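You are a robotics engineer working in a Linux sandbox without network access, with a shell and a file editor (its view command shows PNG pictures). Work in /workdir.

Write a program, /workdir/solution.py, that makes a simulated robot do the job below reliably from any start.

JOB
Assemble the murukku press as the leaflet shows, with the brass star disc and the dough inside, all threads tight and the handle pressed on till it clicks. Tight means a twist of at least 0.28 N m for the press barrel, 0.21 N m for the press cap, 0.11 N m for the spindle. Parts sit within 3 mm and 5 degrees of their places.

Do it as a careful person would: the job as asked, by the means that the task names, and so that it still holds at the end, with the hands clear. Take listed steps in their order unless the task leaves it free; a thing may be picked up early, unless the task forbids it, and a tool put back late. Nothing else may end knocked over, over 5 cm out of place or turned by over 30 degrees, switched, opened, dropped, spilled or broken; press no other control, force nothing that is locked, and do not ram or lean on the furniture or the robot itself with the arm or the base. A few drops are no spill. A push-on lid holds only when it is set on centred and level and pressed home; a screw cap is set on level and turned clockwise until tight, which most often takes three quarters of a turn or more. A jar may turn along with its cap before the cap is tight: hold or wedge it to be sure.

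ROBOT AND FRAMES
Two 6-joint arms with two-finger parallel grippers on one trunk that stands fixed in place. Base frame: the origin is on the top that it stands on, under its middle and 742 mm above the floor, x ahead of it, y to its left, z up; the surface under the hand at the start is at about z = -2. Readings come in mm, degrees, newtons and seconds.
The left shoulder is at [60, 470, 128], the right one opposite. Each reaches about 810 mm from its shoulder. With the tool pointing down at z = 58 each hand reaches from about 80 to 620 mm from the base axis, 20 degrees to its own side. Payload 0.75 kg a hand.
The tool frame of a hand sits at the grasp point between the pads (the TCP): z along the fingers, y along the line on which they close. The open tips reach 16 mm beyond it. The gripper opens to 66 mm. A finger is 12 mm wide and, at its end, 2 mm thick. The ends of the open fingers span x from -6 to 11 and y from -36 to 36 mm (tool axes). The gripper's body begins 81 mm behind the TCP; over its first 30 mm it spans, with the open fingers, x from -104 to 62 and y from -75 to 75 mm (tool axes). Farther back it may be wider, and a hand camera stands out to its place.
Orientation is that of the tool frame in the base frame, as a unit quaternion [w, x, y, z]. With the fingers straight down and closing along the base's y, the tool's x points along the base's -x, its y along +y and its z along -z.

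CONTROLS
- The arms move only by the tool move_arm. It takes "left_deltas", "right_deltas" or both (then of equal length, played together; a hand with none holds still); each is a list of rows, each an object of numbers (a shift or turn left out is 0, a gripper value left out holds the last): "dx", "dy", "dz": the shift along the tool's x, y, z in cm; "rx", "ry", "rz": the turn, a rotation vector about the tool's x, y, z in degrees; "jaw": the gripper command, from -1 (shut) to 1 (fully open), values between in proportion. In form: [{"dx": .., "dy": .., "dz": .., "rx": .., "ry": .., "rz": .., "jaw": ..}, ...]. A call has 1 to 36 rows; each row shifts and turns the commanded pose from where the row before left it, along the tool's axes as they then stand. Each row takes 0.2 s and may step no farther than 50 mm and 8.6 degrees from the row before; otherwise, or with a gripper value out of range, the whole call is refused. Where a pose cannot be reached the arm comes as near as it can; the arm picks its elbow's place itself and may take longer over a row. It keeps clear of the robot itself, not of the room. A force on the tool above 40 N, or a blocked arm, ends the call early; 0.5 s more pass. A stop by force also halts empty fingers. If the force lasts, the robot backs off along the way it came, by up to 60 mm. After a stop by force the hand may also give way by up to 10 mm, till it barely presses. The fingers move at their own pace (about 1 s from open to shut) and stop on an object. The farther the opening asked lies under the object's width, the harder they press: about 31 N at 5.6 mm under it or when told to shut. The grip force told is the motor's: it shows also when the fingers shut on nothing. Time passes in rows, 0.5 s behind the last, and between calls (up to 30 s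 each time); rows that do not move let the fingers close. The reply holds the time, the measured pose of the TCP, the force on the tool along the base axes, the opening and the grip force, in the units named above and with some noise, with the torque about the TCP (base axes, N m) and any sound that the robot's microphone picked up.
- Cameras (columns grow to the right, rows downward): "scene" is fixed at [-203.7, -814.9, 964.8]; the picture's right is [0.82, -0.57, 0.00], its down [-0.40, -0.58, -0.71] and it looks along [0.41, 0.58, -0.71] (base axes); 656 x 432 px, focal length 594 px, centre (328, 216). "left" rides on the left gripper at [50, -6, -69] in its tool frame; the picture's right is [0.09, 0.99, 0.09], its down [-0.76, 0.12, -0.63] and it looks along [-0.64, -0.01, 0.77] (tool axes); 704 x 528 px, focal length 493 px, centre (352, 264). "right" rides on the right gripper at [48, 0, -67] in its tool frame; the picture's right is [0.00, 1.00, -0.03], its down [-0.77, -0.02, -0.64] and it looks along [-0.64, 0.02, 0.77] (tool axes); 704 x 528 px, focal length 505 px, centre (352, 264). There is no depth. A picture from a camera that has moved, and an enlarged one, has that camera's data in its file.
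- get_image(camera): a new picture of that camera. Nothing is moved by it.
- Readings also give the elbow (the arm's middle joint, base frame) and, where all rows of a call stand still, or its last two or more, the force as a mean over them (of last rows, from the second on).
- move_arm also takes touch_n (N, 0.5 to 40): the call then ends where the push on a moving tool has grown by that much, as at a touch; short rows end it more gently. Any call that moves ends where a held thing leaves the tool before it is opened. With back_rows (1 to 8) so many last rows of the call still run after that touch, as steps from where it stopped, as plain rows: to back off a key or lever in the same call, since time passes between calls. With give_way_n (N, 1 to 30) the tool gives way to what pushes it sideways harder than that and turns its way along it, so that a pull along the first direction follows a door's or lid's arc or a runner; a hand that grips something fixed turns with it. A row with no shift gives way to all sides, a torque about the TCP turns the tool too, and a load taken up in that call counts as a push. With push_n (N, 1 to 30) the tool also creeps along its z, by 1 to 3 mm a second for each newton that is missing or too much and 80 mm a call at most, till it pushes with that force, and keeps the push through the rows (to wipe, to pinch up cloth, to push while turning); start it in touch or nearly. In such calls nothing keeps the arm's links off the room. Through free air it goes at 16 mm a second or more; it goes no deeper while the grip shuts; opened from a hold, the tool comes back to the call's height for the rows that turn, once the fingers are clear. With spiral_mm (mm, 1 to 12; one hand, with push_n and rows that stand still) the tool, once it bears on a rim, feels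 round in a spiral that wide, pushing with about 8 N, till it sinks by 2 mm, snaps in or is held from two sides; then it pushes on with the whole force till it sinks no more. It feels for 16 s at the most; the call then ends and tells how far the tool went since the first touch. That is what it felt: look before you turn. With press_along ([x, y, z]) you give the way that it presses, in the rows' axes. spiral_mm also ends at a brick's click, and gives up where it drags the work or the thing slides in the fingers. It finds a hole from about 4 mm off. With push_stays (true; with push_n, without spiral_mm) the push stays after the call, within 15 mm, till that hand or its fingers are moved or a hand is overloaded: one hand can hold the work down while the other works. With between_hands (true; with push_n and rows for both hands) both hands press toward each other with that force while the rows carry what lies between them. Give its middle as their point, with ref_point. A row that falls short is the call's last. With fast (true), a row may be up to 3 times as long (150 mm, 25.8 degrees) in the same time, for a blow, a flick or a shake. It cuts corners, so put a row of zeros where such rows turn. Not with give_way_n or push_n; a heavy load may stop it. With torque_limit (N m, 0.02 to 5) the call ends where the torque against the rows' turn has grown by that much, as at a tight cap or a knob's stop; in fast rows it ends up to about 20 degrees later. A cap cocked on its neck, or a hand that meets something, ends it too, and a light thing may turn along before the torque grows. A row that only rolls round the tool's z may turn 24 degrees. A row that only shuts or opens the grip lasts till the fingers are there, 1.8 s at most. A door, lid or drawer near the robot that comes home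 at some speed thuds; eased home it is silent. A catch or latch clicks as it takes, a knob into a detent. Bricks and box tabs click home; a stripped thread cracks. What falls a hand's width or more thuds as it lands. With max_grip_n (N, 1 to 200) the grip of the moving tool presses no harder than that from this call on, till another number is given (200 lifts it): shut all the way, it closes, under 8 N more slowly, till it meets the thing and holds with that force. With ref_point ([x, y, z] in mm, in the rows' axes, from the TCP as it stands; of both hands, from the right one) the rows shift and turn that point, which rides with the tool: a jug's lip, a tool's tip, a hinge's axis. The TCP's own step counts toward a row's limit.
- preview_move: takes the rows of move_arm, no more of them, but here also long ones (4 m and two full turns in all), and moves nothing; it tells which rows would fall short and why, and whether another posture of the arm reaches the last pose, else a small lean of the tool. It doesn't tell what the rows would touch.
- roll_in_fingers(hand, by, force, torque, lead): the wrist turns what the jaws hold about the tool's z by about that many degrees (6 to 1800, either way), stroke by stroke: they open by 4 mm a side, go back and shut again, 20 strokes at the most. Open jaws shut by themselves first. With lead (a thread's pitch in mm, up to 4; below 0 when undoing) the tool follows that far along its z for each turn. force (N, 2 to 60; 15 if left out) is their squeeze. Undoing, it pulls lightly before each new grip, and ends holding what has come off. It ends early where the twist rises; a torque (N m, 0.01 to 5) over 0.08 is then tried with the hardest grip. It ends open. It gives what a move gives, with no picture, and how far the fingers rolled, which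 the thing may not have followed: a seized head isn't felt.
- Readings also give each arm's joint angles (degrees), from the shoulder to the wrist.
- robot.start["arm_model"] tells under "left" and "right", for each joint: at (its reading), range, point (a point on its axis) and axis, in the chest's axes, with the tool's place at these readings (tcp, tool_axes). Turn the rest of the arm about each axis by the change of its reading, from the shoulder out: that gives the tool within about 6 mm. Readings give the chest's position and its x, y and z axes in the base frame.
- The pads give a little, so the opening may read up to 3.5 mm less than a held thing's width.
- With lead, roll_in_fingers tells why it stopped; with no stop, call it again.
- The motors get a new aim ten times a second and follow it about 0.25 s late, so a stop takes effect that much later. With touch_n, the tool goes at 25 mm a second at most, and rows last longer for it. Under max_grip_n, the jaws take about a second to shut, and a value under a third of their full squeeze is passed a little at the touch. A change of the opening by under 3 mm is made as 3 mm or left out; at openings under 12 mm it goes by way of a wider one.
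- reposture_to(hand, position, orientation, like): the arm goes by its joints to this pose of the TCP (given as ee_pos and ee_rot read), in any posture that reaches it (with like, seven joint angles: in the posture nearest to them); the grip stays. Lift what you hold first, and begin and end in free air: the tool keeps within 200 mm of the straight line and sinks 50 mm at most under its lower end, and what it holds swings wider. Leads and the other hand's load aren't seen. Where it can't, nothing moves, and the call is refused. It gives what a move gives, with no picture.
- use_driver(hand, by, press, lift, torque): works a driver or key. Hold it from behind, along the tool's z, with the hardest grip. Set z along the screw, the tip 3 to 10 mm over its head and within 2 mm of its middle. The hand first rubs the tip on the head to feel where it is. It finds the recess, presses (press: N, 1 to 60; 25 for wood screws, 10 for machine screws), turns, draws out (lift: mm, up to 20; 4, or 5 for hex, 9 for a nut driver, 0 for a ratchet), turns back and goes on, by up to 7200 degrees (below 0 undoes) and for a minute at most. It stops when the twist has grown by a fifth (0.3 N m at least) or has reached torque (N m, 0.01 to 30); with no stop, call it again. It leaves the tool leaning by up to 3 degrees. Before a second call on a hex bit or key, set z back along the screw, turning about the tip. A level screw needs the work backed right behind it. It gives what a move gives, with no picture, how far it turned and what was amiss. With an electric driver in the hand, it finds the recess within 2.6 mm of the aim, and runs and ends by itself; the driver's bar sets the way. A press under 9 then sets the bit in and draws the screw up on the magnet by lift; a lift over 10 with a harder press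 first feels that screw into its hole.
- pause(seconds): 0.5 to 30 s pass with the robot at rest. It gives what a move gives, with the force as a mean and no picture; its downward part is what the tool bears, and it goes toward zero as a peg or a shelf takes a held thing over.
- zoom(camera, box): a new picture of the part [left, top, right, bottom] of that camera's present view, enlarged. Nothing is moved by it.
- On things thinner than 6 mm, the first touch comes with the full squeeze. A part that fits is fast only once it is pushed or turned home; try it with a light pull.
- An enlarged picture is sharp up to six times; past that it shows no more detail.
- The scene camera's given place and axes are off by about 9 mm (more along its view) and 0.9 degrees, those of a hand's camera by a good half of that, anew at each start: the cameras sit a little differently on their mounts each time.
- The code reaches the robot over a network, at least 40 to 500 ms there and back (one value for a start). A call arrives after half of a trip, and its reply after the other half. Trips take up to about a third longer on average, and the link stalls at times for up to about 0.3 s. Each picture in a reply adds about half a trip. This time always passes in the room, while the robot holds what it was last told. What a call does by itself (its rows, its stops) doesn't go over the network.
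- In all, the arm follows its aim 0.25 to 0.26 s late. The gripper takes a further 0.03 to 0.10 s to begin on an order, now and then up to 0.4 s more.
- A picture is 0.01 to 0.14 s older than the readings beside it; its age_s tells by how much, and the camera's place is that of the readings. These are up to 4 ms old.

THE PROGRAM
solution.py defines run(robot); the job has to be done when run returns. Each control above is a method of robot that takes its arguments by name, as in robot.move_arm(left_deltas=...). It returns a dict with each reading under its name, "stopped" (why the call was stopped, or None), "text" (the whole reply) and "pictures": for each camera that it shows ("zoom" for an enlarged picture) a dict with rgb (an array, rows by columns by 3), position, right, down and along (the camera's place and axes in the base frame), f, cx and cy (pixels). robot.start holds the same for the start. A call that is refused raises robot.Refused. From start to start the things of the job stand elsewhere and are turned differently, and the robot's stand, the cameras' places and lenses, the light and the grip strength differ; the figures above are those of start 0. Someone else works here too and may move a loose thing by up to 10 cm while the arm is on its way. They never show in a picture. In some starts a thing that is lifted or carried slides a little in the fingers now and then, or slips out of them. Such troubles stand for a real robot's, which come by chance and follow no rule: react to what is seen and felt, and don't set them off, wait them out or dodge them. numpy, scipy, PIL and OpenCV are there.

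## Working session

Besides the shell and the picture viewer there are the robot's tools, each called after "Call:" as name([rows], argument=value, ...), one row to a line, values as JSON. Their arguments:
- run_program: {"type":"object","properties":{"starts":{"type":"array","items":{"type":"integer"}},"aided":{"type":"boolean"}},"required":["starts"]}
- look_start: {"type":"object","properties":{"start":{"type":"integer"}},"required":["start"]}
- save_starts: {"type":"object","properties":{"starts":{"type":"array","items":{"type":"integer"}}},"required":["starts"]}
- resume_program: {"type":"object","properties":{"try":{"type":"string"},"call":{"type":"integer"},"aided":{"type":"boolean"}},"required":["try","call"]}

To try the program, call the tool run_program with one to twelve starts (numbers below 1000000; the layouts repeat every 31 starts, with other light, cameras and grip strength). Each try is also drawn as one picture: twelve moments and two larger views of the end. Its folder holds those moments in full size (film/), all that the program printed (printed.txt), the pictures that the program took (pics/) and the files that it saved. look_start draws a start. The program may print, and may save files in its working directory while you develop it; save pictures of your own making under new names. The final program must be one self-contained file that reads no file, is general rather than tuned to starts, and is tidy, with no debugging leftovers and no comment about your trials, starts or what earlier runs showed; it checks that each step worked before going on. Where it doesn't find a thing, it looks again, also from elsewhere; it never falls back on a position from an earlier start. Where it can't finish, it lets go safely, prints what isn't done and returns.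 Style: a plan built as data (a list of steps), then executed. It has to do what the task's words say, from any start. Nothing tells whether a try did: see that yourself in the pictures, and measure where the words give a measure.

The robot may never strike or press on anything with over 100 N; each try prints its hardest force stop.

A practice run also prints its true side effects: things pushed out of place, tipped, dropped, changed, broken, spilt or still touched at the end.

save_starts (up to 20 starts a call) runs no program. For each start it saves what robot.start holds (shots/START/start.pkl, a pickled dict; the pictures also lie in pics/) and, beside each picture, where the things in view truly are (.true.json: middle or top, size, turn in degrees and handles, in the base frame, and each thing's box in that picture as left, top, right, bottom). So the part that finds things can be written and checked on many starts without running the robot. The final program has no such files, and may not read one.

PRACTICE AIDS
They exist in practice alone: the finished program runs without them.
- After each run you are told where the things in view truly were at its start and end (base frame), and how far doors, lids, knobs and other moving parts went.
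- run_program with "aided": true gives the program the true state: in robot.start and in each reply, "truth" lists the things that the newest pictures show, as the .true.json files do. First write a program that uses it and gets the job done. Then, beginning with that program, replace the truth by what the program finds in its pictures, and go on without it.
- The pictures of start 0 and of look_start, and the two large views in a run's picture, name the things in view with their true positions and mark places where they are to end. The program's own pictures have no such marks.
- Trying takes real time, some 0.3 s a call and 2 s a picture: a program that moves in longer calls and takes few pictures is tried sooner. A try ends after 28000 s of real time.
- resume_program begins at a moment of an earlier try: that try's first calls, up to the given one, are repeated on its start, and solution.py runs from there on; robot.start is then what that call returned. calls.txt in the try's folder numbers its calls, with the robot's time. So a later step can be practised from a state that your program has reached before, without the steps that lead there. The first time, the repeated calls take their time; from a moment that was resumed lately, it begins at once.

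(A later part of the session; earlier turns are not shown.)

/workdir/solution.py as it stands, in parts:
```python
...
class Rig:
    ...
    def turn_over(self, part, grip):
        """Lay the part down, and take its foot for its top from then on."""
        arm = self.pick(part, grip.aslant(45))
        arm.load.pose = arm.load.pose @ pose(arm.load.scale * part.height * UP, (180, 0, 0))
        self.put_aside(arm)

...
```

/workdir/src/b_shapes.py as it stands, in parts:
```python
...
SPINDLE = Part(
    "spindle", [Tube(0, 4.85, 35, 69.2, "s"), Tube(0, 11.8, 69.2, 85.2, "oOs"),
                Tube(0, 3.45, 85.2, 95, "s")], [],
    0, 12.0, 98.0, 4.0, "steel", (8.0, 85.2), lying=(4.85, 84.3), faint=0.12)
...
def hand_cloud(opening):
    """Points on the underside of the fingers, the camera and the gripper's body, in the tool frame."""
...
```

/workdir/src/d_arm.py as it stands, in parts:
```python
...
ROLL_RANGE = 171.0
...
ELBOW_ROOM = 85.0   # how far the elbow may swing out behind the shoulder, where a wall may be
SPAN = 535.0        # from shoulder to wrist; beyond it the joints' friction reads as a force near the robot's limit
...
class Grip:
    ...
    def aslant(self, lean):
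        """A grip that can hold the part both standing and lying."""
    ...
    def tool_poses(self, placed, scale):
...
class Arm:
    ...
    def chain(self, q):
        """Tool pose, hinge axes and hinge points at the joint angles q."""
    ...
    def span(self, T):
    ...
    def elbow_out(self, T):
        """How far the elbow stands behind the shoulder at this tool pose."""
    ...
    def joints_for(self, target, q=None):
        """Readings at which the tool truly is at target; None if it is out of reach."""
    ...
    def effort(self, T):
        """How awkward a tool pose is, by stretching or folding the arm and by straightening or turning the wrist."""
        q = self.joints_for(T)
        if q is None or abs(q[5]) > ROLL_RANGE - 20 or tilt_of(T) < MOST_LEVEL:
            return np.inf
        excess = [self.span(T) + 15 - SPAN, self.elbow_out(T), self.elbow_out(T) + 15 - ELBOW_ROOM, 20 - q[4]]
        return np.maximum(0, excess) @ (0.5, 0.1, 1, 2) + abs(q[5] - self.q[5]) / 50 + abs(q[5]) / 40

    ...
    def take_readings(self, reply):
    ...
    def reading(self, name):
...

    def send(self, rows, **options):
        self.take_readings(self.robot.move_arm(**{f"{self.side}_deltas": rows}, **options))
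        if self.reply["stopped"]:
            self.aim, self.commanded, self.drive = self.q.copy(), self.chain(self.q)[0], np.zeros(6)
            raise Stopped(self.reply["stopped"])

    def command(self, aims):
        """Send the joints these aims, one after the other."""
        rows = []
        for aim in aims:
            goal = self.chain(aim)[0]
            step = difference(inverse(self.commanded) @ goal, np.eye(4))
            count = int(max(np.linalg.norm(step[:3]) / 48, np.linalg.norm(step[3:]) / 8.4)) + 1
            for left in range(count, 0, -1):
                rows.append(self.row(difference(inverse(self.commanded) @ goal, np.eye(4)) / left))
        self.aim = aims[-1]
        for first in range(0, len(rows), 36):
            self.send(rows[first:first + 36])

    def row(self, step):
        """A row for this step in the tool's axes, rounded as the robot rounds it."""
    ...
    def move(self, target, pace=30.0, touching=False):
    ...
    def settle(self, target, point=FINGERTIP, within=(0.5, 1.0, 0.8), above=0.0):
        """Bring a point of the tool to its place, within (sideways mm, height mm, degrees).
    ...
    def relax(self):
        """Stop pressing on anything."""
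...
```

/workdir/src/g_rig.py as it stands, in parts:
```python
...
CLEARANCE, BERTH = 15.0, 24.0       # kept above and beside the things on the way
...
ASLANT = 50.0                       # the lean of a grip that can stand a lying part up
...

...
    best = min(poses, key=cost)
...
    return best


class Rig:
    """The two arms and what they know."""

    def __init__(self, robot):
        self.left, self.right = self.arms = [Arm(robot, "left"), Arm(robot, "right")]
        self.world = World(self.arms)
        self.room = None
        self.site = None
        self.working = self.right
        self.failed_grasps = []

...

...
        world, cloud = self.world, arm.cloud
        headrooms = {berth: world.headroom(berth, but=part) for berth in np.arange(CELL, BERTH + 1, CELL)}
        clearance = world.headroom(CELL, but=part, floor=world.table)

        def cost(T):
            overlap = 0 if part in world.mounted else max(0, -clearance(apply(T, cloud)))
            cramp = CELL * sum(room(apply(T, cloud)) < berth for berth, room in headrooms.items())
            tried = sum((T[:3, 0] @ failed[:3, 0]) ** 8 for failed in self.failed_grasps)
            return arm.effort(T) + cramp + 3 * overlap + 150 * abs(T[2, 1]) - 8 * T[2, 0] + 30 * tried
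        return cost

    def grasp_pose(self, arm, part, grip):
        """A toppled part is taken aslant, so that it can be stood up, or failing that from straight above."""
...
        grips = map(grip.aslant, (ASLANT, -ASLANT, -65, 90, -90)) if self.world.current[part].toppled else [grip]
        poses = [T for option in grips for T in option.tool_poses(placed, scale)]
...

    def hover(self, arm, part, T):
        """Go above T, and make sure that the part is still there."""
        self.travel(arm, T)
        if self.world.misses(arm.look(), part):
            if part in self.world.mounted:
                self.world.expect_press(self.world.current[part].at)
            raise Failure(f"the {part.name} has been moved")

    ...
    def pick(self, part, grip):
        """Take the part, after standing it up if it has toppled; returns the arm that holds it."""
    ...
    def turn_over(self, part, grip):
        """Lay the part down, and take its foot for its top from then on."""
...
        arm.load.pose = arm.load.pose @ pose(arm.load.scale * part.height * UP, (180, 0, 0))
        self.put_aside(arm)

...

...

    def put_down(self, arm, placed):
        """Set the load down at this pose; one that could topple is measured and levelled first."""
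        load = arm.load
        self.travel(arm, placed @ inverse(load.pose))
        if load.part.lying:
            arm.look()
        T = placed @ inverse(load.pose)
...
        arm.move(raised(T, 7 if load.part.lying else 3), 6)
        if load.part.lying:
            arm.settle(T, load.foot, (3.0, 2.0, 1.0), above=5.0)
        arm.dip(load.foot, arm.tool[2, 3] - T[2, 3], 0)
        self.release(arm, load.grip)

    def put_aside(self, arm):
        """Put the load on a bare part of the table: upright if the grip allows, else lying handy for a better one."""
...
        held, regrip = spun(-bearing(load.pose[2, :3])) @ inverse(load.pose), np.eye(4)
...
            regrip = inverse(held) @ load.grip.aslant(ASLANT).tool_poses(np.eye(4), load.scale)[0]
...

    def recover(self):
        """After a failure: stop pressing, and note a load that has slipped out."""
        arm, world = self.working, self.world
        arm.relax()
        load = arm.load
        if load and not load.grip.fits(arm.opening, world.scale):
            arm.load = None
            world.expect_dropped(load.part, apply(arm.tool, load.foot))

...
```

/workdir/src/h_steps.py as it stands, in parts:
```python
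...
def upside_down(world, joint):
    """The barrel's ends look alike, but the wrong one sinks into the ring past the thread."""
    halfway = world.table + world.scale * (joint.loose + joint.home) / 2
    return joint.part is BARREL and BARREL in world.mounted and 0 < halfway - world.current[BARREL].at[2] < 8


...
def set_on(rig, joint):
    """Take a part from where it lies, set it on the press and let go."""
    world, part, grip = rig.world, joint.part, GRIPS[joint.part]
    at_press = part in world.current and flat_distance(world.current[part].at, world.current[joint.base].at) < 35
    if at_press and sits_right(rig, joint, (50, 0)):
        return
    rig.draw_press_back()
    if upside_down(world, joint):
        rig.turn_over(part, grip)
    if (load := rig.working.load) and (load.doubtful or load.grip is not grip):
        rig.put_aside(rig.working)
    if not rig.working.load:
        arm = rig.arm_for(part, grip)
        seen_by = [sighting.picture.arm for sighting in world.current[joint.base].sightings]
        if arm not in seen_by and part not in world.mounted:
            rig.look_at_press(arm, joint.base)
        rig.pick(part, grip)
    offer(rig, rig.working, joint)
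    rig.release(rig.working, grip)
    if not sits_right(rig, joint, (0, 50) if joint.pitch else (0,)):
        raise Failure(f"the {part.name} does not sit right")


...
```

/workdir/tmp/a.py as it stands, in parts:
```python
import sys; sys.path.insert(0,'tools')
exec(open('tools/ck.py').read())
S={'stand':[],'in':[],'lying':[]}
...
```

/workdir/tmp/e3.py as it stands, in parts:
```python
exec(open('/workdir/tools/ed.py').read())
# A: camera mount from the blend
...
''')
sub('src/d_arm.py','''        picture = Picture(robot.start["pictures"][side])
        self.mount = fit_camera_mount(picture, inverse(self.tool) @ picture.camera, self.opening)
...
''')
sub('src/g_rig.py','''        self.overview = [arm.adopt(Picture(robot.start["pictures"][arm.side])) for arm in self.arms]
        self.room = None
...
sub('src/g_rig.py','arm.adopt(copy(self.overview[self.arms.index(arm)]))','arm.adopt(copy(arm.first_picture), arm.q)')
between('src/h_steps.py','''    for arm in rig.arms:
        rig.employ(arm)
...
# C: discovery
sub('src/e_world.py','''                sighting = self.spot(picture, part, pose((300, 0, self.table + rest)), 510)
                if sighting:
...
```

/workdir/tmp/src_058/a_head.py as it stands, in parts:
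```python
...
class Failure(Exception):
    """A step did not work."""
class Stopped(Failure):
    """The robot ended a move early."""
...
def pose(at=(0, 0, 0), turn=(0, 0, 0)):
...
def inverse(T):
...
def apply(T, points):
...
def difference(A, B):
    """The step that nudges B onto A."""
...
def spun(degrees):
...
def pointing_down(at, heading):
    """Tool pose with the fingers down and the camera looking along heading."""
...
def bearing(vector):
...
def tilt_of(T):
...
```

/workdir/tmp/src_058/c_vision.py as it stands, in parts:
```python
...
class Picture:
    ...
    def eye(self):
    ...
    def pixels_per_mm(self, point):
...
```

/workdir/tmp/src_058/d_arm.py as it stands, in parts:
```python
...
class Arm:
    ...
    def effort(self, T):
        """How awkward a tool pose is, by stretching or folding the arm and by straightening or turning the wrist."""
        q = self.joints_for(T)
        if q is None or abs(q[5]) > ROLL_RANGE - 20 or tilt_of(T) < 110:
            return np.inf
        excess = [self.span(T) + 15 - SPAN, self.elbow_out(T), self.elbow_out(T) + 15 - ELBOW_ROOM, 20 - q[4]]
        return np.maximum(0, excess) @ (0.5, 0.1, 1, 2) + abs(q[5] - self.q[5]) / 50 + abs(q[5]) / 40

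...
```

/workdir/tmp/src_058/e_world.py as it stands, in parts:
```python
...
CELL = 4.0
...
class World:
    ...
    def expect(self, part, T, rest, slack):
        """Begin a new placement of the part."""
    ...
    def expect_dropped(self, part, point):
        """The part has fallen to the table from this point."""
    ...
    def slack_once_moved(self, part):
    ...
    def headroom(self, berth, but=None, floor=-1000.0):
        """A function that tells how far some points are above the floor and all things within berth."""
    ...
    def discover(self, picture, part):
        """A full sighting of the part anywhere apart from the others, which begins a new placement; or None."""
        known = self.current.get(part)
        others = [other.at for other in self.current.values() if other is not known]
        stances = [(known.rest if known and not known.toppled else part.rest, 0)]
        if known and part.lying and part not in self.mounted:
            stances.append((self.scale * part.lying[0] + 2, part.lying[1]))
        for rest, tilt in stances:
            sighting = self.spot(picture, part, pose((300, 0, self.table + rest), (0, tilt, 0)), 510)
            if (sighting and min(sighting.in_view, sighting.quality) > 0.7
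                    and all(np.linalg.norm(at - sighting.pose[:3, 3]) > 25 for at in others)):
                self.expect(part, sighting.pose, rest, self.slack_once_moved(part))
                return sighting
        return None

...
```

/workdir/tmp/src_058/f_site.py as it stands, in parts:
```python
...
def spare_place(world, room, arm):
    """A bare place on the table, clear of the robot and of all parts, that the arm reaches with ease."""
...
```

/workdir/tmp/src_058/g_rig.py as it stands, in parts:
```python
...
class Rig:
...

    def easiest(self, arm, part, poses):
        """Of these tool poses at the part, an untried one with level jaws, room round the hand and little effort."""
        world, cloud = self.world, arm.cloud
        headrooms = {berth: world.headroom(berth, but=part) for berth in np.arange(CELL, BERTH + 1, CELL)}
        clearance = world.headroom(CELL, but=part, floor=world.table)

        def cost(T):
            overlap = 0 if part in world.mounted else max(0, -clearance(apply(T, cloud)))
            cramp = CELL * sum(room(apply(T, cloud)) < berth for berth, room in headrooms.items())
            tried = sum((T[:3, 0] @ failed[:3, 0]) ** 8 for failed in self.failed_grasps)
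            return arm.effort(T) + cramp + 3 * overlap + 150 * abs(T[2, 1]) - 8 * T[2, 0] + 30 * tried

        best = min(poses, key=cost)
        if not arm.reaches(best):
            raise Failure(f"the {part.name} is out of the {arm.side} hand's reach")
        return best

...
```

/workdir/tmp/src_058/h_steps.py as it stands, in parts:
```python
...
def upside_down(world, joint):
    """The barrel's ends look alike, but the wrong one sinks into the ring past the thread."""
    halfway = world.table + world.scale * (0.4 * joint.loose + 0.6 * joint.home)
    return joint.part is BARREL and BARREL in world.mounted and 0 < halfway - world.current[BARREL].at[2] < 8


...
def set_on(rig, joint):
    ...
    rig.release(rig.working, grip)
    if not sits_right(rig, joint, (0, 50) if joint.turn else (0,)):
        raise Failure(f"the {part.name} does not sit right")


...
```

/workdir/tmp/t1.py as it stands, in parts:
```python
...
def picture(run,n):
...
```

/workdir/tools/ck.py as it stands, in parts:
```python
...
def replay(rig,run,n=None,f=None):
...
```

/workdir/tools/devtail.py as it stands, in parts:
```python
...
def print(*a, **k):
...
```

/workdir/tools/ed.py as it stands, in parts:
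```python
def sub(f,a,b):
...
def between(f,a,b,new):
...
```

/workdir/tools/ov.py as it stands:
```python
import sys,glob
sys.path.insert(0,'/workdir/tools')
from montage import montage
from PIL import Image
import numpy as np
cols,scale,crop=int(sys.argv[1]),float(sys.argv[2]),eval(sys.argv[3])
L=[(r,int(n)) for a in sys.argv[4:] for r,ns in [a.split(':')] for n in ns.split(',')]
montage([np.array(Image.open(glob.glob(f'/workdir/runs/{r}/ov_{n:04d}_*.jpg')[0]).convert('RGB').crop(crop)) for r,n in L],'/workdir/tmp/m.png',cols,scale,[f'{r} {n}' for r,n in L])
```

```bash
cd /workdir && cat > /tmp/e.py <<'EOF'
exec(open('tools/ed.py').read())
between('src/g_rig.py', '    def easiest(self', '    def hover(self', '''    def awkwardness(self, arm, part):
        """A cost of tool poses at the part; it is low for untried ones with level jaws, room and little effort."""
        world, cloud = self.world, arm.cloud
        headrooms = {berth: world.headroom(berth, but=part) for berth in np.arange(CELL, BERTH + 1, CELL)}
        clearance = world.headroom(CELL, but=part, floor=world.table)

        def cost(T):
            overlap = 0 if part in world.mounted else max(0, -clearance(apply(T, cloud)))
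            cramp = CELL * sum(room(apply(T, cloud)) < berth for berth, room in headrooms.items())
            tried = sum((T[:3, 0] @ failed[:3, 0]) ** 8 for failed in self.failed_grasps)
            return arm.effort(T) + cramp + 3 * overlap + 150 * abs(T[2, 1]) - 8 * T[2, 0] + 30 * tried
        return cost

    def grasp_pose(self, arm, part, grip):
        """A toppled part is taken aslant, so that it can be stood up, or failing that from straight above."""
        placed, scale, cost = self.world.current[part].pose, self.world.scale, self.awkwardness(arm, part)
        grips = map(grip.aslant, (ASLANT, -ASLANT, -65, 90, -90)) if self.world.current[part].toppled else [grip]
        poses = [T for option in grips for T in option.tool_poses(placed, scale)]
        return easiest(poses, lambda T: cost(T) + 80 * (abs(T[:3, 2] @ placed[:3, 2]) < 0.1))

''')
sub('src/g_rig.py', '''

class Rig:''', '''

def easiest(poses, cost):
    best = min(poses, key=cost)
    if cost(best) == np.inf:
        raise Failure(f"{np.round(best[:3, 3])} is out of reach")
    return best


class Rig:''')
sub('src/g_rig.py', '''        arm = self.pick(part, grip.aslant(45))
''', '''        arm = self.pick(part, replace(grip.aslant(45), level=0.42 * part.height))
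''')
sub('src/g_rig.py', '''        T = placed @ inverse(load.pose)
        arm.move(''', '''        T = placed @ inverse(load.pose)
        if not self.clears_table(arm, T):
            raise Failure(f"the {load.part.name} has swung in the fingers")
        arm.move(''')
sub('src/g_rig.py', '''    def put_down(self''', '''    def clears_table(self, arm, T):
        return tilt_of(T) > MOST_LEVEL and apply(T, hand_cloud(arm.opening))[:, 2].min() > self.world.table - 5

    def put_down(self''')
between('src/g_rig.py', '    def put_aside(self', '    def recover(self', '''    def put_aside(self, arm):
        """Put the load on a bare part of the table: upright if the grip allows, else lying handy for a better one."""
        load, place, part = arm.load, spare_place(self.world, self.room, arm), arm.load.part
        held, regrip = spun(-bearing(load.pose[2, :3])) @ inverse(load.pose), np.eye(4)
        if part.lying and not self.clears_table(arm, pose(place) @ held):
            regrip = inverse(held) @ load.grip.aslant(ASLANT).tool_poses(np.eye(4), load.scale)[0]
            held = pose(load.scale * np.array([-part.height / 2, 0, part.lying[0]]), (0, part.lying[1], 0)) @ held
        poses, cost = [pose(place, (0, 0, a)) @ held for a in range(0, 360, 15)], self.awkwardness(arm, part)
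        self.put_down(arm, easiest(poses, lambda T: cost(T) + min(200, cost(T @ regrip))) @ load.pose)

''')
sub('src/d_arm.py', "tilt_of(T) < 110:", "tilt_of(T) < MOST_LEVEL:")
sub('src/d_arm.py', "ELBOW_ROOM = 85.0 ", "MOST_LEVEL = 110.0  # the least angle between the fingers and straight up\nELBOW_ROOM = 85.0 ")
sub('src/h_steps.py', "(0.4 * joint.loose + 0.6 * joint.home)", "(joint.loose + joint.home) / 2")
sub('src/h_steps.py', "(0, 50) if joint.turn else (0,)", "(0, 50) if joint.pitch else (0,)")
EOF
python /tmp/e.py; python tools/pic.py 3 0.6 None 059_start74:573,576,578,580,582,584
```

```text
(no output)
```

View /workdir/tmp/m.png

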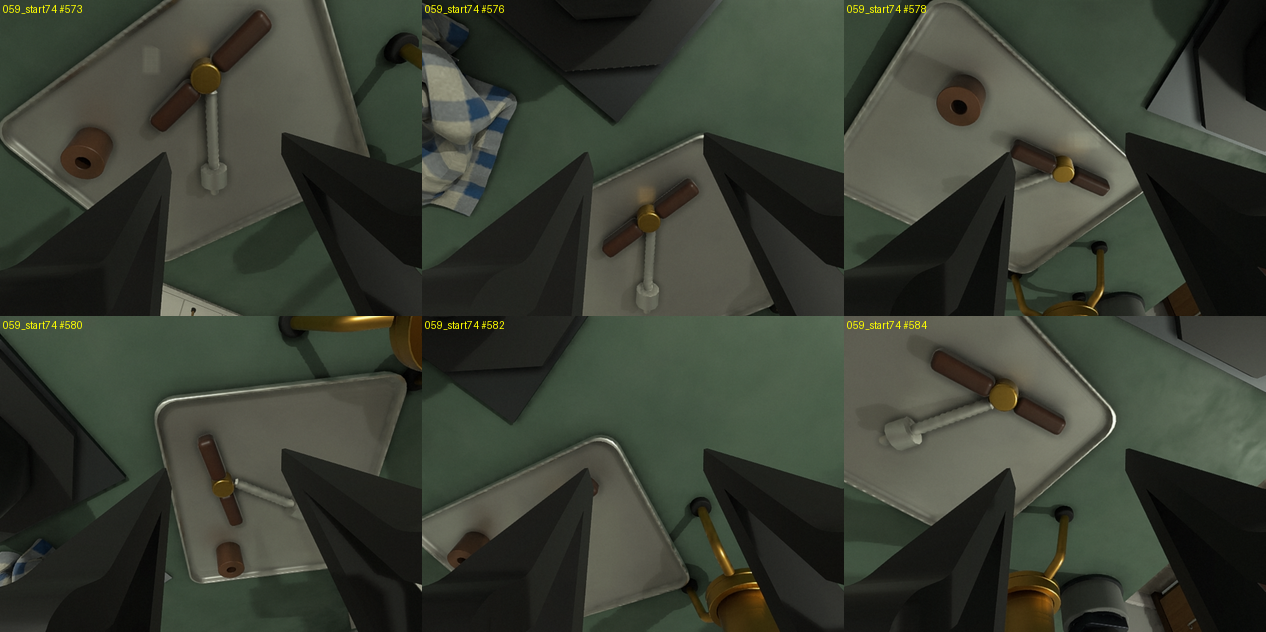

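```bash
cd /workdir && cat > /tmp/e.py <<'EOF'
exec(open('tools/ed.py').read())
sub('src/e_world.py', '''                    and all(np.linalg.norm(at - sighting.pose[:3, 3]) > 25 for at in others)):''',
'''                    and (tilt or all(np.linalg.norm(at - sighting.pose[:3, 3]) > 25 for at in others))):''')
EOF
python /tmp/e.py; ls runs/059_start74/*.pkl | tail -2; cat > /tmp/t.py <<'EOF'
import sys; sys.path.insert(0,'tools')
exec(open('tools/ck.py').read())
import time
for n in (573,576,584):
    rig=load('059_start74/ck_*_s8*'); w=rig.world; w.expect_dropped(SPINDLE,np.array([250,-200,0.]))
    p=replay(rig,'059_start74',n); t=time.time(); s=w.discover(p,SPINDLE)
    print(n, s and (s.quality,s.in_view,s.pose[:3,3],tilt_of(s.pose)), time.time()-t)
EOF
python /tmp/t.py; grep -B14 -A14 "^!! .*cannot reach" runs/059_start74/log.txt | cut -c1-150 | head -44
```

```text
runs/059_start74/ck_0573_miss.pkl
runs/059_start74/ck_0576_miss.pkl
573 (0.8783783783783784, np.float64(1.0), array([ 235.72, -257.33,    5.85]), np.float64(83.90353307424793)) 20.56472611427307
576 (0.9452054794520548, np.float64(1.0), array([ 236.59, -257.62,    4.95]), np.float64(83.83331297403498)) 15.799231052398682
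584 (0.8421052631578947, np.float64(1.0), array([ 235.22, -258.97,    6.99]), np.float64(83.95580079174412)) 20.011696100234985
   #726 get_image {'camera': 'right'} 
  seen spindle:0.77/0.8 | cost 664.5 s 1.072 table -2.0 new ['spindle'] slack [ 0. -0.  0.  0.  0. -0.] 16.2s
   #727 t2870 move_a {'right_deltas': 2, 'max_grip_n': 200.0} p[212.2, -461.6, 167.5] F[-3.5, 0.6, -1.1] M[0.14, -0.3, -0.02] o45.6 g0.1  
   #728 t2874 move_a {'right_deltas': 36} p[202.2, -448.6, 60.2] F[7.6, 0.3, 4.6] M[-0.18, 0.28, 0.1] o45.6 g0.1  ["right hand out of reach, approache
   #729 t2874 move_a {'right_deltas': 6} p[202.2, -448.6, 60.1] F[8.1, -0.1, 3.3] M[-0.16, 0.31, 0.09] o45.6 g0.0  ["right hand out of reach, approach
   #730 get_image {'camera': 'right'} 
  seen  | cost 664.5 s 1.072 table -2.0 new [] slack [0. 0. 0. 0. 0. 0.] 10.9s
  MISSED spindle 730
   #731 t2888 move_a {'right_deltas': 32} p[534.7, -662.0, 279.2] F[-2.3, 0.1, 1.9] M[-0.03, -0.28, 0.23] o45.6 g0.0  ['right hand out of reach, appro
   #732 t2890 move_a {'right_deltas': 36} p[534.7, -662.0, 278.9] F[1.2, -0.1, 3.0] M[-0.06, -0.28, 0.23] o45.6 g0.0  ['right hand out of reach, appro
   #733 t2893 move_a {'right_deltas': 29} p[288.0, -353.0, 331.7] F[14.7, 5.8, 10.4] M[0.08, -0.37, 0.01] o45.6 g0.1  ['right hand out of reach, appro
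   #734 get_image {'camera': 'right'} 
  seen  | cost 664.5 s 1.072 table -2.0 new [] slack [0. 0. 0. 0. 0. 0.] 21.6s
  MISSED spindle 734
!! set the spindle into the cap: the right hand cannot reach [ 278. -343.  334.]
   #735 t2916 move_a {'right_deltas': 14} p[290.9, -359.1, 332.5] F[-9.4, -3.2, -12.3] M[0.15, -0.18, 0.01] o45.6 g0.1  ['right hand out of reach, app
   #736 t2917 move_a {'right_deltas': 2, 'max_grip_n': 200.0} p[290.9, -359.2, 332.5] F[-9.7, -4.3, -12.0] M[0.17, -0.17, 0.0] o45.6 g0.0  
!! set the spindle into the cap: the right hand cannot reach [ 283. -348.  334.]
   #737 t2920 move_a {'right_deltas': 2} p[294.5, -366.2, 334.0] F[-10.7, -4.5, -12.7] M[0.21, -0.28, 0.01] o45.6 g0.0  
   #738 t2921 move_a {'right_deltas': 2, 'max_grip_n': 200.0} p[294.5, -366.2, 334.0] F[-10.5, -2.9, -13.0] M[0.26, -0.33, -0.01] o45.6 g0.1  
!! set the spindle into the cap: the right hand cannot reach [ 287. -355.  336.]
   #739 t2923 move_a {'right_deltas': 2} p[298.8, -374.2, 336.0] F[-11.4, -4.1, -10.4] M[0.11, -0.05, -0.01] o45.6 g0.0  
!! Not done: set the spindle into the cap
GIVE UP
   #740 t2924 move_a {'right_deltas': 2, 'max_grip_n': 200.0} p[298.9, -374.5, 336.0] F[-11.9, -5.6, -12.1] M[0.14, -0.02, 0.05] o65.6 g0.0  
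```

```bash
cd /workdir && grep -h "out of reach" runs/059_start74/log.txt | cut -c1-420 | head -8; grep -l "out of reach, app" runs/*/log.txt; grep -n "reply\['text'\]\|text" tools/devtail.py | head; sed -n '/^728\b/,/^736\b/p' runs/059_start74/calls.txt | cut -c1-300 | head -12
```

```text
   #728 t2874 move_a {'right_deltas': 36} p[202.2, -448.6, 60.2] F[7.6, 0.3, 4.6] M[-0.18, 0.28, 0.1] o45.6 g0.1  ["right hand out of reach, approached as far as the arm can: row 11 (row 11: the arm would meet the robot's body; short by 17.0 mm and 3.0 degrees)"]
   #729 t2874 move_a {'right_deltas': 6} p[202.2, -448.6, 60.1] F[8.1, -0.1, 3.3] M[-0.16, 0.31, 0.09] o45.6 g0.0  ["right hand out of reach, approached as far as the arm can: row 1 (row 1: the arm would meet the robot's body; short by 24.0 mm and 3.0 degrees)"]
   #731 t2888 move_a {'right_deltas': 32} p[534.7, -662.0, 279.2] F[-2.3, 0.1, 1.9] M[-0.03, -0.28, 0.23] o45.6 g0.0  ['right hand out of reach, approached as far as the arm can: row 11 (row 11: the arm is stretched; short by 45.0 mm and 3.0 degrees)']
   #732 t2890 move_a {'right_deltas': 36} p[534.7, -662.0, 278.9] F[1.2, -0.1, 3.0] M[-0.06, -0.28, 0.23] o45.6 g0.0  ['right hand out of reach, approached as far as the arm can: row 1 (row 1: the arm is stretched; short by 45.0 mm and 3.0 degrees)']
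   #733 t2893 move_a {'right_deltas': 29} p[288.0, -353.0, 331.7] F[14.7, 5.8, 10.4] M[0.08, -0.37, 0.01] o45.6 g0.1  ['right hand out of reach, approached as far as the arm can: row 16 (row 16: joint 5 at its end (1 is at the shoulder); short by 9.0 mm and 1.0 degrees)']
   #735 t2916 move_a {'right_deltas': 14} p[290.9, -359.1, 332.5] F[-9.4, -3.2, -12.3] M[0.15, -0.18, 0.01] o45.6 g0.1  ['right hand out of reach, approached as far as the arm can: row 1 (row 1: joint 5 at its end (1 is at the shoulder); short by 34.0 mm and 1.0 degrees)']
runs/059_start72/log.txt
runs/059_start74/log.txt
25:                extra = [l for l in o['text'].split('\n') if l and not l.startswith(std)]
27:            else: log(f"   #{s.n} {name} {opts}", o.get('text', '')[:200] if name == 'preview_move' else '')
728 2873.6 s move_arm
729 2874.5 s move_arm
730 2874.6 s get_image
731 2888.5 s move_arm
732 2889.5 s move_arm
733 2893.4 s move_arm
734 2893.6 s get_image
735 2916.2 s move_arm
736 2917.2 s move_arm
```

```bash
cd /workdir && python tools/ov.py 2 0.8 None 059_start74:726,730
```

```text
(no output)
```

View /workdir/tmp/m.png

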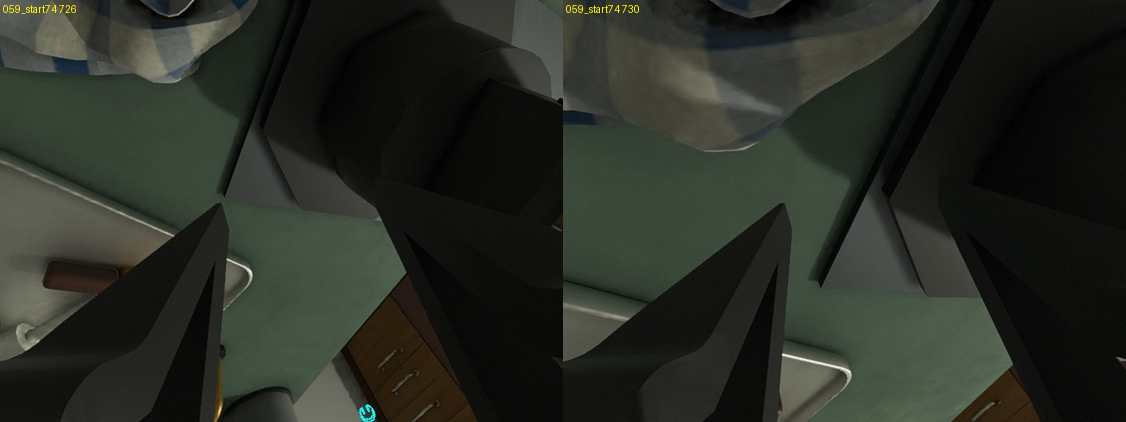

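```bash
cd /workdir && grep -B3 -A5 "out of reach" runs/059_start72/log.txt | cut -c1-330 | head -30; grep -rn "reposture" dev/*.py tools/*.py | head -5
```

```text
   #128 get_image {'camera': 'left'} 
   #129 t359 move_a {'left_deltas': 4} p[406.9, 203.2, 79.1] F[-19.0, 15.6, -0.7] M[-0.11, -0.29, 0.01] o64.8 g0.1  
   #130 t360 move_a {'left_deltas': 2} p[430.6, 191.3, 96.6] F[-22.3, 19.2, -2.1] M[-0.29, -0.22, 0.0] o64.8 g0.0  
   #131 t361 move_a {'left_deltas': 2} p[435.4, 188.9, 99.1] F[-24.6, 20.0, -3.5] M[-0.3, -0.17, -0.03] o64.8 g0.0  ['left hand out of reach, approached as far as the arm can: row 2 (row 2: joint 5 at its end (1 is at the shoulder); short by 5.0 mm and 0.0 degrees)']
   #132 t362 move_a {'left_deltas': 2} p[434.3, 188.8, 95.6] F[3.7, -3.0, -0.2] M[-0.47, -0.57, -0.18] o64.8 g0.1  
  settled 4 calls, miss [-7.42  5.27 -6.47  0.5   0.35  0.17] sag [-0.08 -0.28  1.97  0.37 -0.85  0.39]
!! set the barrel into the ring: the left hand cannot reach [435. 186.  93.]
   #133 t364 move_a {'left_deltas': 2} p[433.9, 188.4, 93.4] F[21.9, -19.7, 6.1] M[-0.28, -0.47, -0.18] o64.8 g0.0  
   #134 t365 move_a {'left_deltas': 2, 'max_grip_n': 200.0} p[433.9, 188.4, 93.4] F[20.9, -18.4, 6.1] M[-0.27, -0.51, -0.13] o64.8 g0.1  
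dev/lib2.py:34:    arm.take_readings(arm.robot.reposture_to(hand=arm.side,position=T[:3,3].tolist(),orientation=np.roll(Rotation.from_matrix(T[:3,:3]).as_quat(),1).tolist()))
dev/lib2.py:75:    arm.take_readings(arm.robot.reposture_to(hand=arm.side,position=T[:3,3].tolist(),orientation=np.roll(Rotation.from_matrix(T[:3,:3]).as_quat(),1).tolist()))
dev/s10.py:34:    arm.take_readings(arm.robot.reposture_to(hand=arm.side,position=T[:3,3].tolist(),orientation=np.roll(Rotation.from_matrix(T[:3,:3]).as_quat(),1).tolist()))
dev/s10.py:75:    arm.take_readings(arm.robot.reposture_to(hand=arm.side,position=T[:3,3].tolist(),orientation=np.roll(Rotation.from_matrix(T[:3,:3]).as_quat(),1).tolist()))
dev/s11.py:34:    arm.take_readings(arm.robot.reposture_to(hand=arm.side,position=T[:3,3].tolist(),orientation=np.roll(Rotation.from_matrix(T[:3,:3]).as_quat(),1).tolist()))
```

```bash
cd /workdir && grep -A12 "#125 " runs/059_start72/log.txt | cut -c1-200 | head -8; python - <<'EOF'
import pickle,glob
s=pickle.load(open(sorted(glob.glob('shots/*/start.pkl'))[0],'rb')); print(s['arm_model']['left']['range'])
EOF
sed -n 28,40p dev/lib2.py; sed -n 1,60p tools/devtail.py | cut -c1-220
```

```text
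   #125 t353 move_a {'left_deltas': 5} p[399.6, 210.3, 82.5] F[8.9, -7.0, 1.8] M[0.23, 0.18, -0.08] o64.8 g0.1  
   #126 get_image {'camera': 'left'} 
  seen barrel:0.93/1.0 | cost 186.5 s 0.950 table -1.8 new [] slack [-0.26  0.13 -0.1  -0.01  0.01 -0.01] 0.5s
   #127 t357 move_a {'left_deltas': 9} p[435.1, 185.6, 100.9] F[6.4, -4.9, 0.9] M[0.1, 0.29, 0.02] o64.8 g0.1  
   #128 get_image {'camera': 'left'} 
   #129 t359 move_a {'left_deltas': 4} p[406.9, 203.2, 79.1] F[-19.0, 15.6, -0.7] M[-0.11, -0.29, 0.01] o64.8 g0.1  
   #130 t360 move_a {'left_deltas': 2} p[430.6, 191.3, 96.6] F[-22.3, 19.2, -2.1] M[-0.29, -0.22, 0.0] o64.8 g0.0  
   #131 t361 move_a {'left_deltas': 2} p[435.4, 188.9, 99.1] F[-24.6, 20.0, -3.5] M[-0.3, -0.17, -0.03] o64.8 g0.0  ['left hand out of reach, approached as far as the arm can: row 2 (row 2: joint 5 at
[[-175.0, 175.0], [-104.0, 70.0], [0.0, 0.0], [2.0, 178.0], [-175.0, 175.0], [-105.0, 126.0], [-175.0, 175.0]]
    T0=arm.true_chain(arm.aim)[0];n=int(abs(angle)/pace)+1;aims=[arm.aim]
    for f in np.arange(1,n+1)/n:
        aims.append(arm.joints_for(T0@pose(centre)@pose((0,0,lead*angle*f/360),(0,0,angle*f))@pose(-np.array(centre)),aims[-1]))
    r=arm.command(aims[1:],**opt);log('   defl',arm.q-aims[-1],'q6 %.2f'%arm.q[5]);return r
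def resync(arm):
    T=arm.chain(arm.q-arm.sag)[0];arm.aim=arm.q-arm.sag
    arm.take_readings(arm.robot.reposture_to(hand=arm.side,position=T[:3,3].tolist(),orientation=np.roll(Rotation.from_matrix(T[:3,:3]).as_quat(),1).tolist()))
STIFF=np.array([0.75,4.6,4.0,1.36,0.65,0.18])
def bear(arm,force):
    T,ax,hi=arm.true_chain(arm.q);tau=np.cross(ax,(T[:3,3]-hi)/1000)@(-force*UP)
    return (tau/STIFF+np.sign(tau)*FRICTION_LAG)*[0,1,1,0,0,0]
def roll(arm,angle,pace=8,**opt):
    n=int(abs(angle)/pace-1e-6)+1;sg=np.sign(arm.axes[5]@arm.home_pose[:3,2])
# ---- development harness
import pickle as _pk, os as _os, sys as _sys, json as _js, time as _tm, traceback as _tb, io as _io
np.set_printoptions(suppress=True, linewidth=200, precision=2)
_LOG = open('log.txt', 'w')
def log(*a):
    print(*a, file=_LOG); _LOG.flush()
exec(open('/workdir/tools/common.py').read())
class Proxy:
    def __init__(s, robot, n=0):
        s.r, s.n, s.start, s.Refused, s.truth, s.t0 = robot, n, robot.start, robot.Refused, {}, _tm.time()
        s.note(robot.start)
    def note(s, o):
        for t in o.get('truth') or []:
            b = s.truth.get(t['name']); held = [TN[a.load.part.name] for a in (RIG[0].arms if RIG else []) if a.load]
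            if b and 'centre' in t and t['name'] not in held and np.abs(np.subtract(t['centre'], b['centre'])).max() > 2.5: log('  MOVED', t['name'], b['centre'], t['centre'], t.get('tilt'))
            s.truth[t['name']] = t
    def __getattr__(s, name):
        def call(**kw):
            s.n += 1
            o = getattr(s.r, name)(**kw); s.note(o)
            h = kw.get('hand') or ('left' if 'left_deltas' in kw else 'right')
            opts = {k: (len(v) if k.endswith('deltas') else v) for k, v in kw.items() if k not in ('position', 'orientation', 'like')}
            if h + '_ee_pos' in o:
                std = ('time', 'left_', 'right_', 'chest', 'left joints allow', 'right joints allow')
                extra = [l for l in o['text'].split('\n') if l and not l.startswith(std)]
                log(f"   #{s.n} t{o['time']:.0f} {name[:6]} {opts} p{o[h+'_ee_pos']} F{o[h+'_contact_force']} M{o[h+'_ft_torque']} o{o[h+'_opening']} g{o[h+'_grip_force']}", 'STOP:' + str(o['stopped']) if o['stopped'] el
            else: log(f"   #{s.n} {name} {opts}", o.get('text', '')[:200] if name == 'preview_move' else '')
            return o
        return call
_IMS = {}
def _im(f, near):
    f = f if _os.path.exists(f) and f.startswith('/workdir/runs') else _os.path.join(_os.path.dirname(near), _os.path.basename(f))
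    o = cv2.imread(f, -1); _IMS[id(o)] = (f, o); return o
class _P(_pk.Pickler):
    def persistent_id(s, o):
        if isinstance(o, Proxy): return ('robot',)
        if isinstance(o, np.ndarray) and o.dtype == np.uint8 and o.size > 100000:
            if id(o) not in _IMS:
                _IMS[id(o)] = (_os.path.abspath(f'im_{len(_IMS)}.png'), o); cv2.imwrite(_IMS[id(o)][0], o)
            return ('image', _IMS[id(o)][0])
        if isinstance(o, Part) and o in PARTS: return ('part', o.name)
        if isinstance(o, type) and globals().get(o.__name__) is o and o.__module__ == Arm.__module__: return ('class', o.__name__)
def save(rig, name):
    for p in rig.world.placements:
        for x in p.sightings: x.picture.shed()
    n = rig.left.robot.n
    _P(open(f'ck_{n:04d}_{name}.pkl', 'wb')).dump((n, rig)); log('== checkpoint', name, n, 'real %.0f s' % (_tm.time() - rig.left.robot.t0))
def load(f, proxy):
    class U(_pk.Unpickler):
        def persistent_load(s, i): return proxy if i[0] == 'robot' else _im(i[1], f) if i[0] == 'image' else globals()[i[1]] if i[0] == 'class' else next(p for p in PARTS if p.name == i[1])
    n, rig = U(open(f, 'rb')).load()
    if proxy: proxy.n = n
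    return rig
_observe = World.observe
def _obs(self, picture, *a, **k):
    n = list(self.placements); t = _tm.process_time(); S = _observe(self, picture, *a, **k)
    log('  seen', ' '.join(f'{p.name}:{v.quality:.2f}/{v.in_view:.1f}' for p, v in S.items()), '| cost %.1f s %.3f table %.1f' % (self.cost, self.scale, self.table), 'new', [p.part.name for p in self.placements if p not 
    if getattr(picture, 'n', 0) and getattr(RIG[0], 'done', 0):
        if a and a[0] and a[0][0] not in S:
            log('  MISSED', a[0][0].name, picture.n); _MISS.append(1)
```

```bash
cd /workdir && cat > /tmp/e.py <<'EOF'
exec(open('tools/ed.py').read())
between('src/d_arm.py', '    def send(self', '    def command(self', '''    def send(self, rows, **options):
        """Play rows; if they are stopped or fall short, the hand's present pose becomes the commanded one."""
        reply = self.take_readings(self.robot.move_arm(**{f"{self.side}_deltas": rows}, **options))
        fell_short = "out of reach" in reply["text"]
        if fell_short:
            with suppress(self.robot.Refused):
                self.robot.reposture_to(hand=self.side, position=self.reading("ee_pos").tolist(),
                                        orientation=self.reading("ee_rot").tolist(),
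                                        like=self.reading("joint angles").tolist())
        if fell_short or reply["stopped"]:
            self.aim, self.commanded, self.drive = self.q.copy(), self.chain(self.q)[0], np.zeros(6)
            raise Stopped(reply["stopped"] or f"the {self.side} hand has fallen short")

''')
sub('src/d_arm.py', '''        excess = [self.span(T) + 15 - SPAN, self.elbow_out(T), self.elbow_out(T) + 15 - ELBOW_ROOM, 20 - q[4]]
        return np.maximum(0, excess) @ (0.5, 0.1, 1, 2) + abs(q[5] - self.q[5]) / 50 + abs(q[5]) / 40''',
'''        elbow = self.elbow_out(T)
        excess = [self.span(T) + 15 - SPAN, elbow, elbow + 15 - ELBOW_ROOM, 20 - q[4], q[4] - 110]
        return np.maximum(0, excess) @ (0.5, 0.1, 1, 2, 5) + abs(q[5] - self.q[5]) / 50 + abs(q[5]) / 40''')
sub('src/e_world.py', '''            if (sighting and min(sighting.in_view, sighting.quality) > 0.7
                    and (tilt or all(np.linalg.norm(at - sighting.pose[:3, 3]) > 25 for at in others))):
                self.expect(part, sighting.pose, rest, self.slack_once_moved(part))
                return sighting
''', '''            if sighting and min(sighting.in_view, sighting.quality) > 0.7:
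                at = sighting.pose[:3, 3]
                if picture.pixels_per_mm(at) > 1.3 if tilt else all(np.linalg.norm(at - other) > 25 for other in others):
                    self.expect(part, sighting.pose, rest, self.slack_once_moved(part))
                    return sighting
''')
sub('src/e_world.py', '''A full sighting of the part anywhere apart from the others, which begins a new placement; or None.''',
'''A full sighting that begins a new placement: upright apart from the others, or lying close by; or None.''')
EOF
python /tmp/e.py; cat tools/build.py; sed -n '/^def run/,$p' tools/devtail.py | cut -c1-200
```

```text
import sys,glob
# build.py final | build.py dev [ck=GLOB] [stop=N] [script=FILE]
src=''.join(open(f).read() for f in sorted(glob.glob('/workdir/src/[a-j]_*.py')))
if sys.argv[1]=='final': out=src.rstrip()+'\n'
else:
    o=dict(a.split('=') for a in sys.argv[2:])
    import os,re
    ck={}
    for g in (o['ck'].split(',') if 'ck' in o else []):
        f=glob.glob('/workdir/runs/'+g)[0]; n=int(re.search(r'ck_(\d+)',f)[1])
        ck[[float(l.split()[1]) for l in open(os.path.dirname(f)+'/calls.txt') if l.split()[0]==str(n)][0]]=f
    out=src+f'\nRESUME={ck!r}\nSTOP={o.get("stop",99)}\n'+open('/workdir/tools/devtail.py').read()+(open(o['script']).read() if 'script' in o else '')
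    print(ck)
compile(out,'solution.py','exec');open('/workdir/solution.py','w').write(out)
def run(robot):
    proxy = Proxy(robot)
    try:
        t0 = robot.start.get('time', 0) or robot.start.get('t', 0)
        if RESUME and 'time' not in robot.start: t0 = robot.pause(seconds=0.5)['time'] - 0.8; _X.append(1)
        rig = load(RESUME[min(RESUME, key=lambda t: abs(t - t0))], proxy) if RESUME and t0 > 1 else Rig(proxy); RIG.append(rig); proxy.n += len(_X)
        if 'script' in globals(): return script(rig)
        for number, step in list(enumerate(PLAN))[getattr(rig, 'done', 0):STOP]:
            log('=====', number, step[0])
            ok = carry_out(proxy, rig, *step); rig.done = number + 1
            if not ok:
                print('Not done:', step[0]); log('GIVE UP'); give_up(proxy, rig); return
            if number == 0: report(rig)
            if proxy.truth or number == 0: save(rig, f's{number}')
        print('ok', proxy.n, 'calls; real %.0f s' % (_tm.time() - proxy.t0))
    except Exception:
        log(_tb.format_exc()); _print(_tb.format_exc()[-300:])
RIG, _MISS, _X = [], [], []
_print = print
def print(*a, **k):
    if 'file' not in k: log('!!', *a)
    _print(*(str(x)[:130] if 'file' not in k else x for x in a), **k)
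_ml = Arm.measure_load
_fp = fit_outline
_FITS = []
def fit_outline(*a, **k):
    f = _fp(*a, **k); _FITS.append(round(f.quality, 2) if f else 0); return f
def _m(self, p):
    _FITS.clear(); b = self.load.pose; r = _ml(self, p); L = self.load
    log('  LOAD', L.part.name, 'foot', L.foot, 'lean', L.pose[:2, 2] / RAD, 'moved', L.foot - b[:3, 3], 'q', _FITS[0], max(_FITS), len(_FITS), 'vs truth', _vs(L.part, self.tool @ L.pose)); return r
Arm.measure_load = _m
def _vs(part, T):
    TP = true_poses(list(RIG[0].left.robot.truth.values()))
    return (apply(T, part.height / 2 * UP) - apply(TP[part], part.height / 2 * UP), RIG[0].left.robot.truth[TN[part.name]]['tilt']) if part in TP else ''
_ins = Rig.inspect
def _i(self, part, h, axis, *a):
    r = _ins(self, part, h, axis, *a); P = self.world.current[part]
    log('  INSPECT', part.name, 'proud %.2f tilt %.1f' % (r, tilt_of(P.pose)), P.at, 'moved', (P.at - axis)[:2], 'vs truth', _vs(part, P.pose), 'tripod yaw', self.left.robot.truth.get('press tripod', 
Rig.inspect = _i
_dip = Arm.dip
def _d(self, point, depth, force):
    p = apply(self.tool, point); _dip(self, point, depth, force); log('  DIP %.1f' % depth, apply(self.tool, point) - p)
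Arm.dip = _d
_tw = Arm.twist
_TW = []
def _t(self, seconds=0.0):
    r = _tw(self, seconds); _TW.append(('m%.2f' if seconds else '%.2f') % r); return r
Arm.twist = _t
_tts = turn_to_stop
def turn_to_stop(arm, *a):
    p, r0 = arm.tool[:3, 3], arm.rolled; r = _tts(arm, *a); log('  STROKE', r, '%.0f..%.0f' % (r0, arm.rolled), p, arm.tool[:3, 3] - p, arm.opening, ' '.join(_TW).replace('0.', '.')); _TW.clear(); ret
def overlay(picture, items, s, name):
    im = cv2.resize(picture.rgb, None, fx=1, fy=1)
    for part, T in items: draw(im, picture, part, T, s, r=1)
    cv2.imwrite(f'ov_{picture.n:04d}_{name}.jpg', im[..., ::-1])
def scene(rig, at, half=90):
    r = rig.left.robot; p = Picture(SCENE0[0] if SCENE0 else r.get_image(camera='scene')['pictures']['scene'])
    if not SCENE0: SCENE0.append(dict(rgb=p.rgb, f=p.f, cx=p.centre[0]+.5, cy=p.centre[1]+.5, position=p.eye, right=p.camera[:3,0], down=p.camera[:3,1], along=p.camera[:3,2]))
    c = p.project(np.array(at, float)); h = half * p.pixels_per_mm(np.array(at, float))
    r.zoom(camera='scene', box=[int(max(0, c[0]-1.5*h)), int(max(0, c[1]-h)), int(min(p.rgb.shape[1], c[0]+1.5*h)), int(min(p.rgb.shape[0], c[1]+h))])
SCENE0 = []
_ls = likeliest_shift
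def likeliest_shift(m):
    r = _ls(m)
    if m: log('  LANDED', m[-1], 'next', r[:2])
    return r
_roll = Arm.roll
def _r(self, angle, pace):
    p = self.tool[:3, 3]; _roll(self, angle, pace)
    if self.load and angle: log('  TURNIN', angle, self.tool[:3, 3] - p)
Arm.roll = _r
_note = Proxy.note
_Y = {}
def _n(s, o):
    _note(s, o); T = {t['name']: t for t in o.get('truth') or []}
    for a, b, k in (('press tripod', 'press barrel', 4), ('press barrel', 'press cap', 8), ('press cap', 'spindle', 10)):
        if a in T and b in T and RIG:
            y = T[b]['yaw'] - T[a]['yaw']
            if getattr(RIG[0], 'done', 0) > k and b in _Y and abs(wrapped(y - _Y[b])) > 1.5: log('  TURNED', b, wrapped(y - _Y[b]), 'at', s.n, 'twists', _TW[-2:])
            elif getattr(RIG[0], 'done', 0) > k and b in _Y: continue
            _Y[b] = y
Proxy.note = _n
_drift = World.track
def _dr(self, picture, part, top):
    _FITS.clear(); r = _drift(self, picture, part, top); L = picture.arm.load
    log('  DRIFT', (r - self.top_of(part))[:2], _FITS, 'offset', apply(picture.arm.tool, L.foot) - r); return r
World.track = _dr
_load = load
def load(f, proxy):
    rig = _load(f, proxy)
    if not hasattr(rig, 'site'):
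        rig.site = [p for p in rig.world.placements if p.part is TRIPOD][-1].at.copy()
        for a, p in zip(rig.arms, rig.overview): a.first_picture = p
    return rig
_bf = World.between_fingers
def _b(self, picture, part, guess):
    fit = fit_part(picture, part, guess, self.scale, (3, 3, 1.5, 0.05, 0.05, 5)); r = _bf(self, picture, part, guess)
    log('  BETWEEN', part.name, (fit.pose - guess)[:3, 3] if fit else None, 'q %.2f n %d' % (fit.quality, len(fit.points)) if fit else '', 'in tool', apply(inverse(picture.arm.tool), r + self.scale * 
    if fit: overlay(picture, [(part, fit.pose)], self.scale, 'btw')
    return r
World.between_fingers = _b
```

```bash
cd /workdir && grep -n "fell_short" src/d_arm.py | head -3 && cat > dev/short.py <<'EOF'

def script(rig):
    arm = rig.right
    home = pointing_down((300, -300, 230), 0)
    arm.move(home); arm.settle(home); print('before', difference(home, arm.tool), arm.sag)
    try:
        arm.send([arm.row(np.r_[0, 0, -30, 0, 0, 0]) for _ in range(12)])
    except Stopped as e: print('stopped', e)
    arm.relax()
    arm.command(list(np.linspace(arm.q, arm.joints_for(home), 6)[1:]))
    for T in (pointing_down((260, -250, 200), 30), home):
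        arm.move(T); print('after', difference(T, arm.tool), arm.sag)
EOF
python tools/build.py dev script=dev/short.py
```

```text
230:        fell_short = "out of reach" in reply["text"]
231:        if fell_short:
236:        if fell_short or reply["stopped"]:
{}
```

Call:
run_program(starts=[75], aided=true)

```text
start 75: the program ran to its end; ended at 27 s after 16 calls; force stops 0; side effects: none; picture: runs/060_start75/film.png
truly, at the start (base frame, mm): press tripod middle [275.0, -9.0, 33.0], turned 41.0 degrees; star disc middle [166.0, 196.0, 9.0], turned -47.0 degrees; dough roll middle [239.0, 350.0, 28.0], turned -180.0 degrees; piston middle [270.0, -245.0, 11.0], turned 151.0 degrees; press barrel middle [292.0, 246.0, 41.0], turned 127.0 degrees; press cap middle [384.0, -233.0, 12.0], turned 89.0 degrees; spindle middle [425.0, -329.0, 47.0], turned 2.0 degrees; wooden handle middle [311.0, -331.0, 8.0], turned -143.0 degrees; murukku press leaflet middle [518.0, 121.0, 127.0], turned -80.0 degrees; disc tray middle [213.0, 270.0, 1.0], turned -72.0 degrees; spindle tray middle [345.0, -283.0, 12.0], turned -83.0 degrees; noodle disc middle [130.0, 299.0, 9.0], turned -72.0 degrees
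truly, at the end (base frame, mm): press tripod middle [275.0, -9.0, 33.0], turned 41.0 degrees; star disc middle [166.0, 196.0, 9.0], turned -47.0 degrees; dough roll middle [239.0, 350.0, 28.0], turned -180.0 degrees; piston middle [270.0, -245.0, 11.0], turned 151.0 degrees; press barrel middle [292.0, 246.0, 41.0], turned 127.0 degrees; press cap middle [384.0, -233.0, 12.0], turned 89.0 degrees; spindle middle [425.0, -329.0, 47.0], turned 2.0 degrees; wooden handle middle [311.0, -331.0, 8.0], turned -143.0 degrees; spindle tray middle [345.0, -283.0, 12.0], turned -83.0 degrees; murukku press leaflet middle [518.0, 121.0, 127.0], turned -80.0 degrees; disc tray middle [213.0, 270.0, 1.0], turned -72.0 degrees; noodle disc middle [130.0, 299.0, 9.0], turned -72.0 degrees; napkin middle [382.0, -538.0, 18.0], its own corners [[379.0, -519.0, -5.0], [393.0, -638.0, 3.0], [432.0, -646.0, -5.0], [432.0, -408.0, -5.0]], 30% lying open
before [-0.37  0.13 -0.34 -0.53  0.14 -0.24] [-0.37 -0.3   0.21  0.21 -0.07 -0.35]
stopped the right hand has fallen short
after [ 0.02  0.43  5.69  1.15 -0.76  0.11] [-0.33  0.31  0.27  0.12  0.03 -0.26]
after [ 1.61 -0.98 -0.48  0.31 -0.21 -0.2 ] [-0.08  0.34  0.19  0.07  0.25 -0.17]
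```

```bash
cd /workdir && rm -rf runs/049_* runs/056_* runs/060_* && python tools/build.py dev script=dev/drop.py && awk 'length>120{print FILENAME": "FNR}' src/[a-j]_*.py
```

```text
{}
src/e_world.py: 145
```

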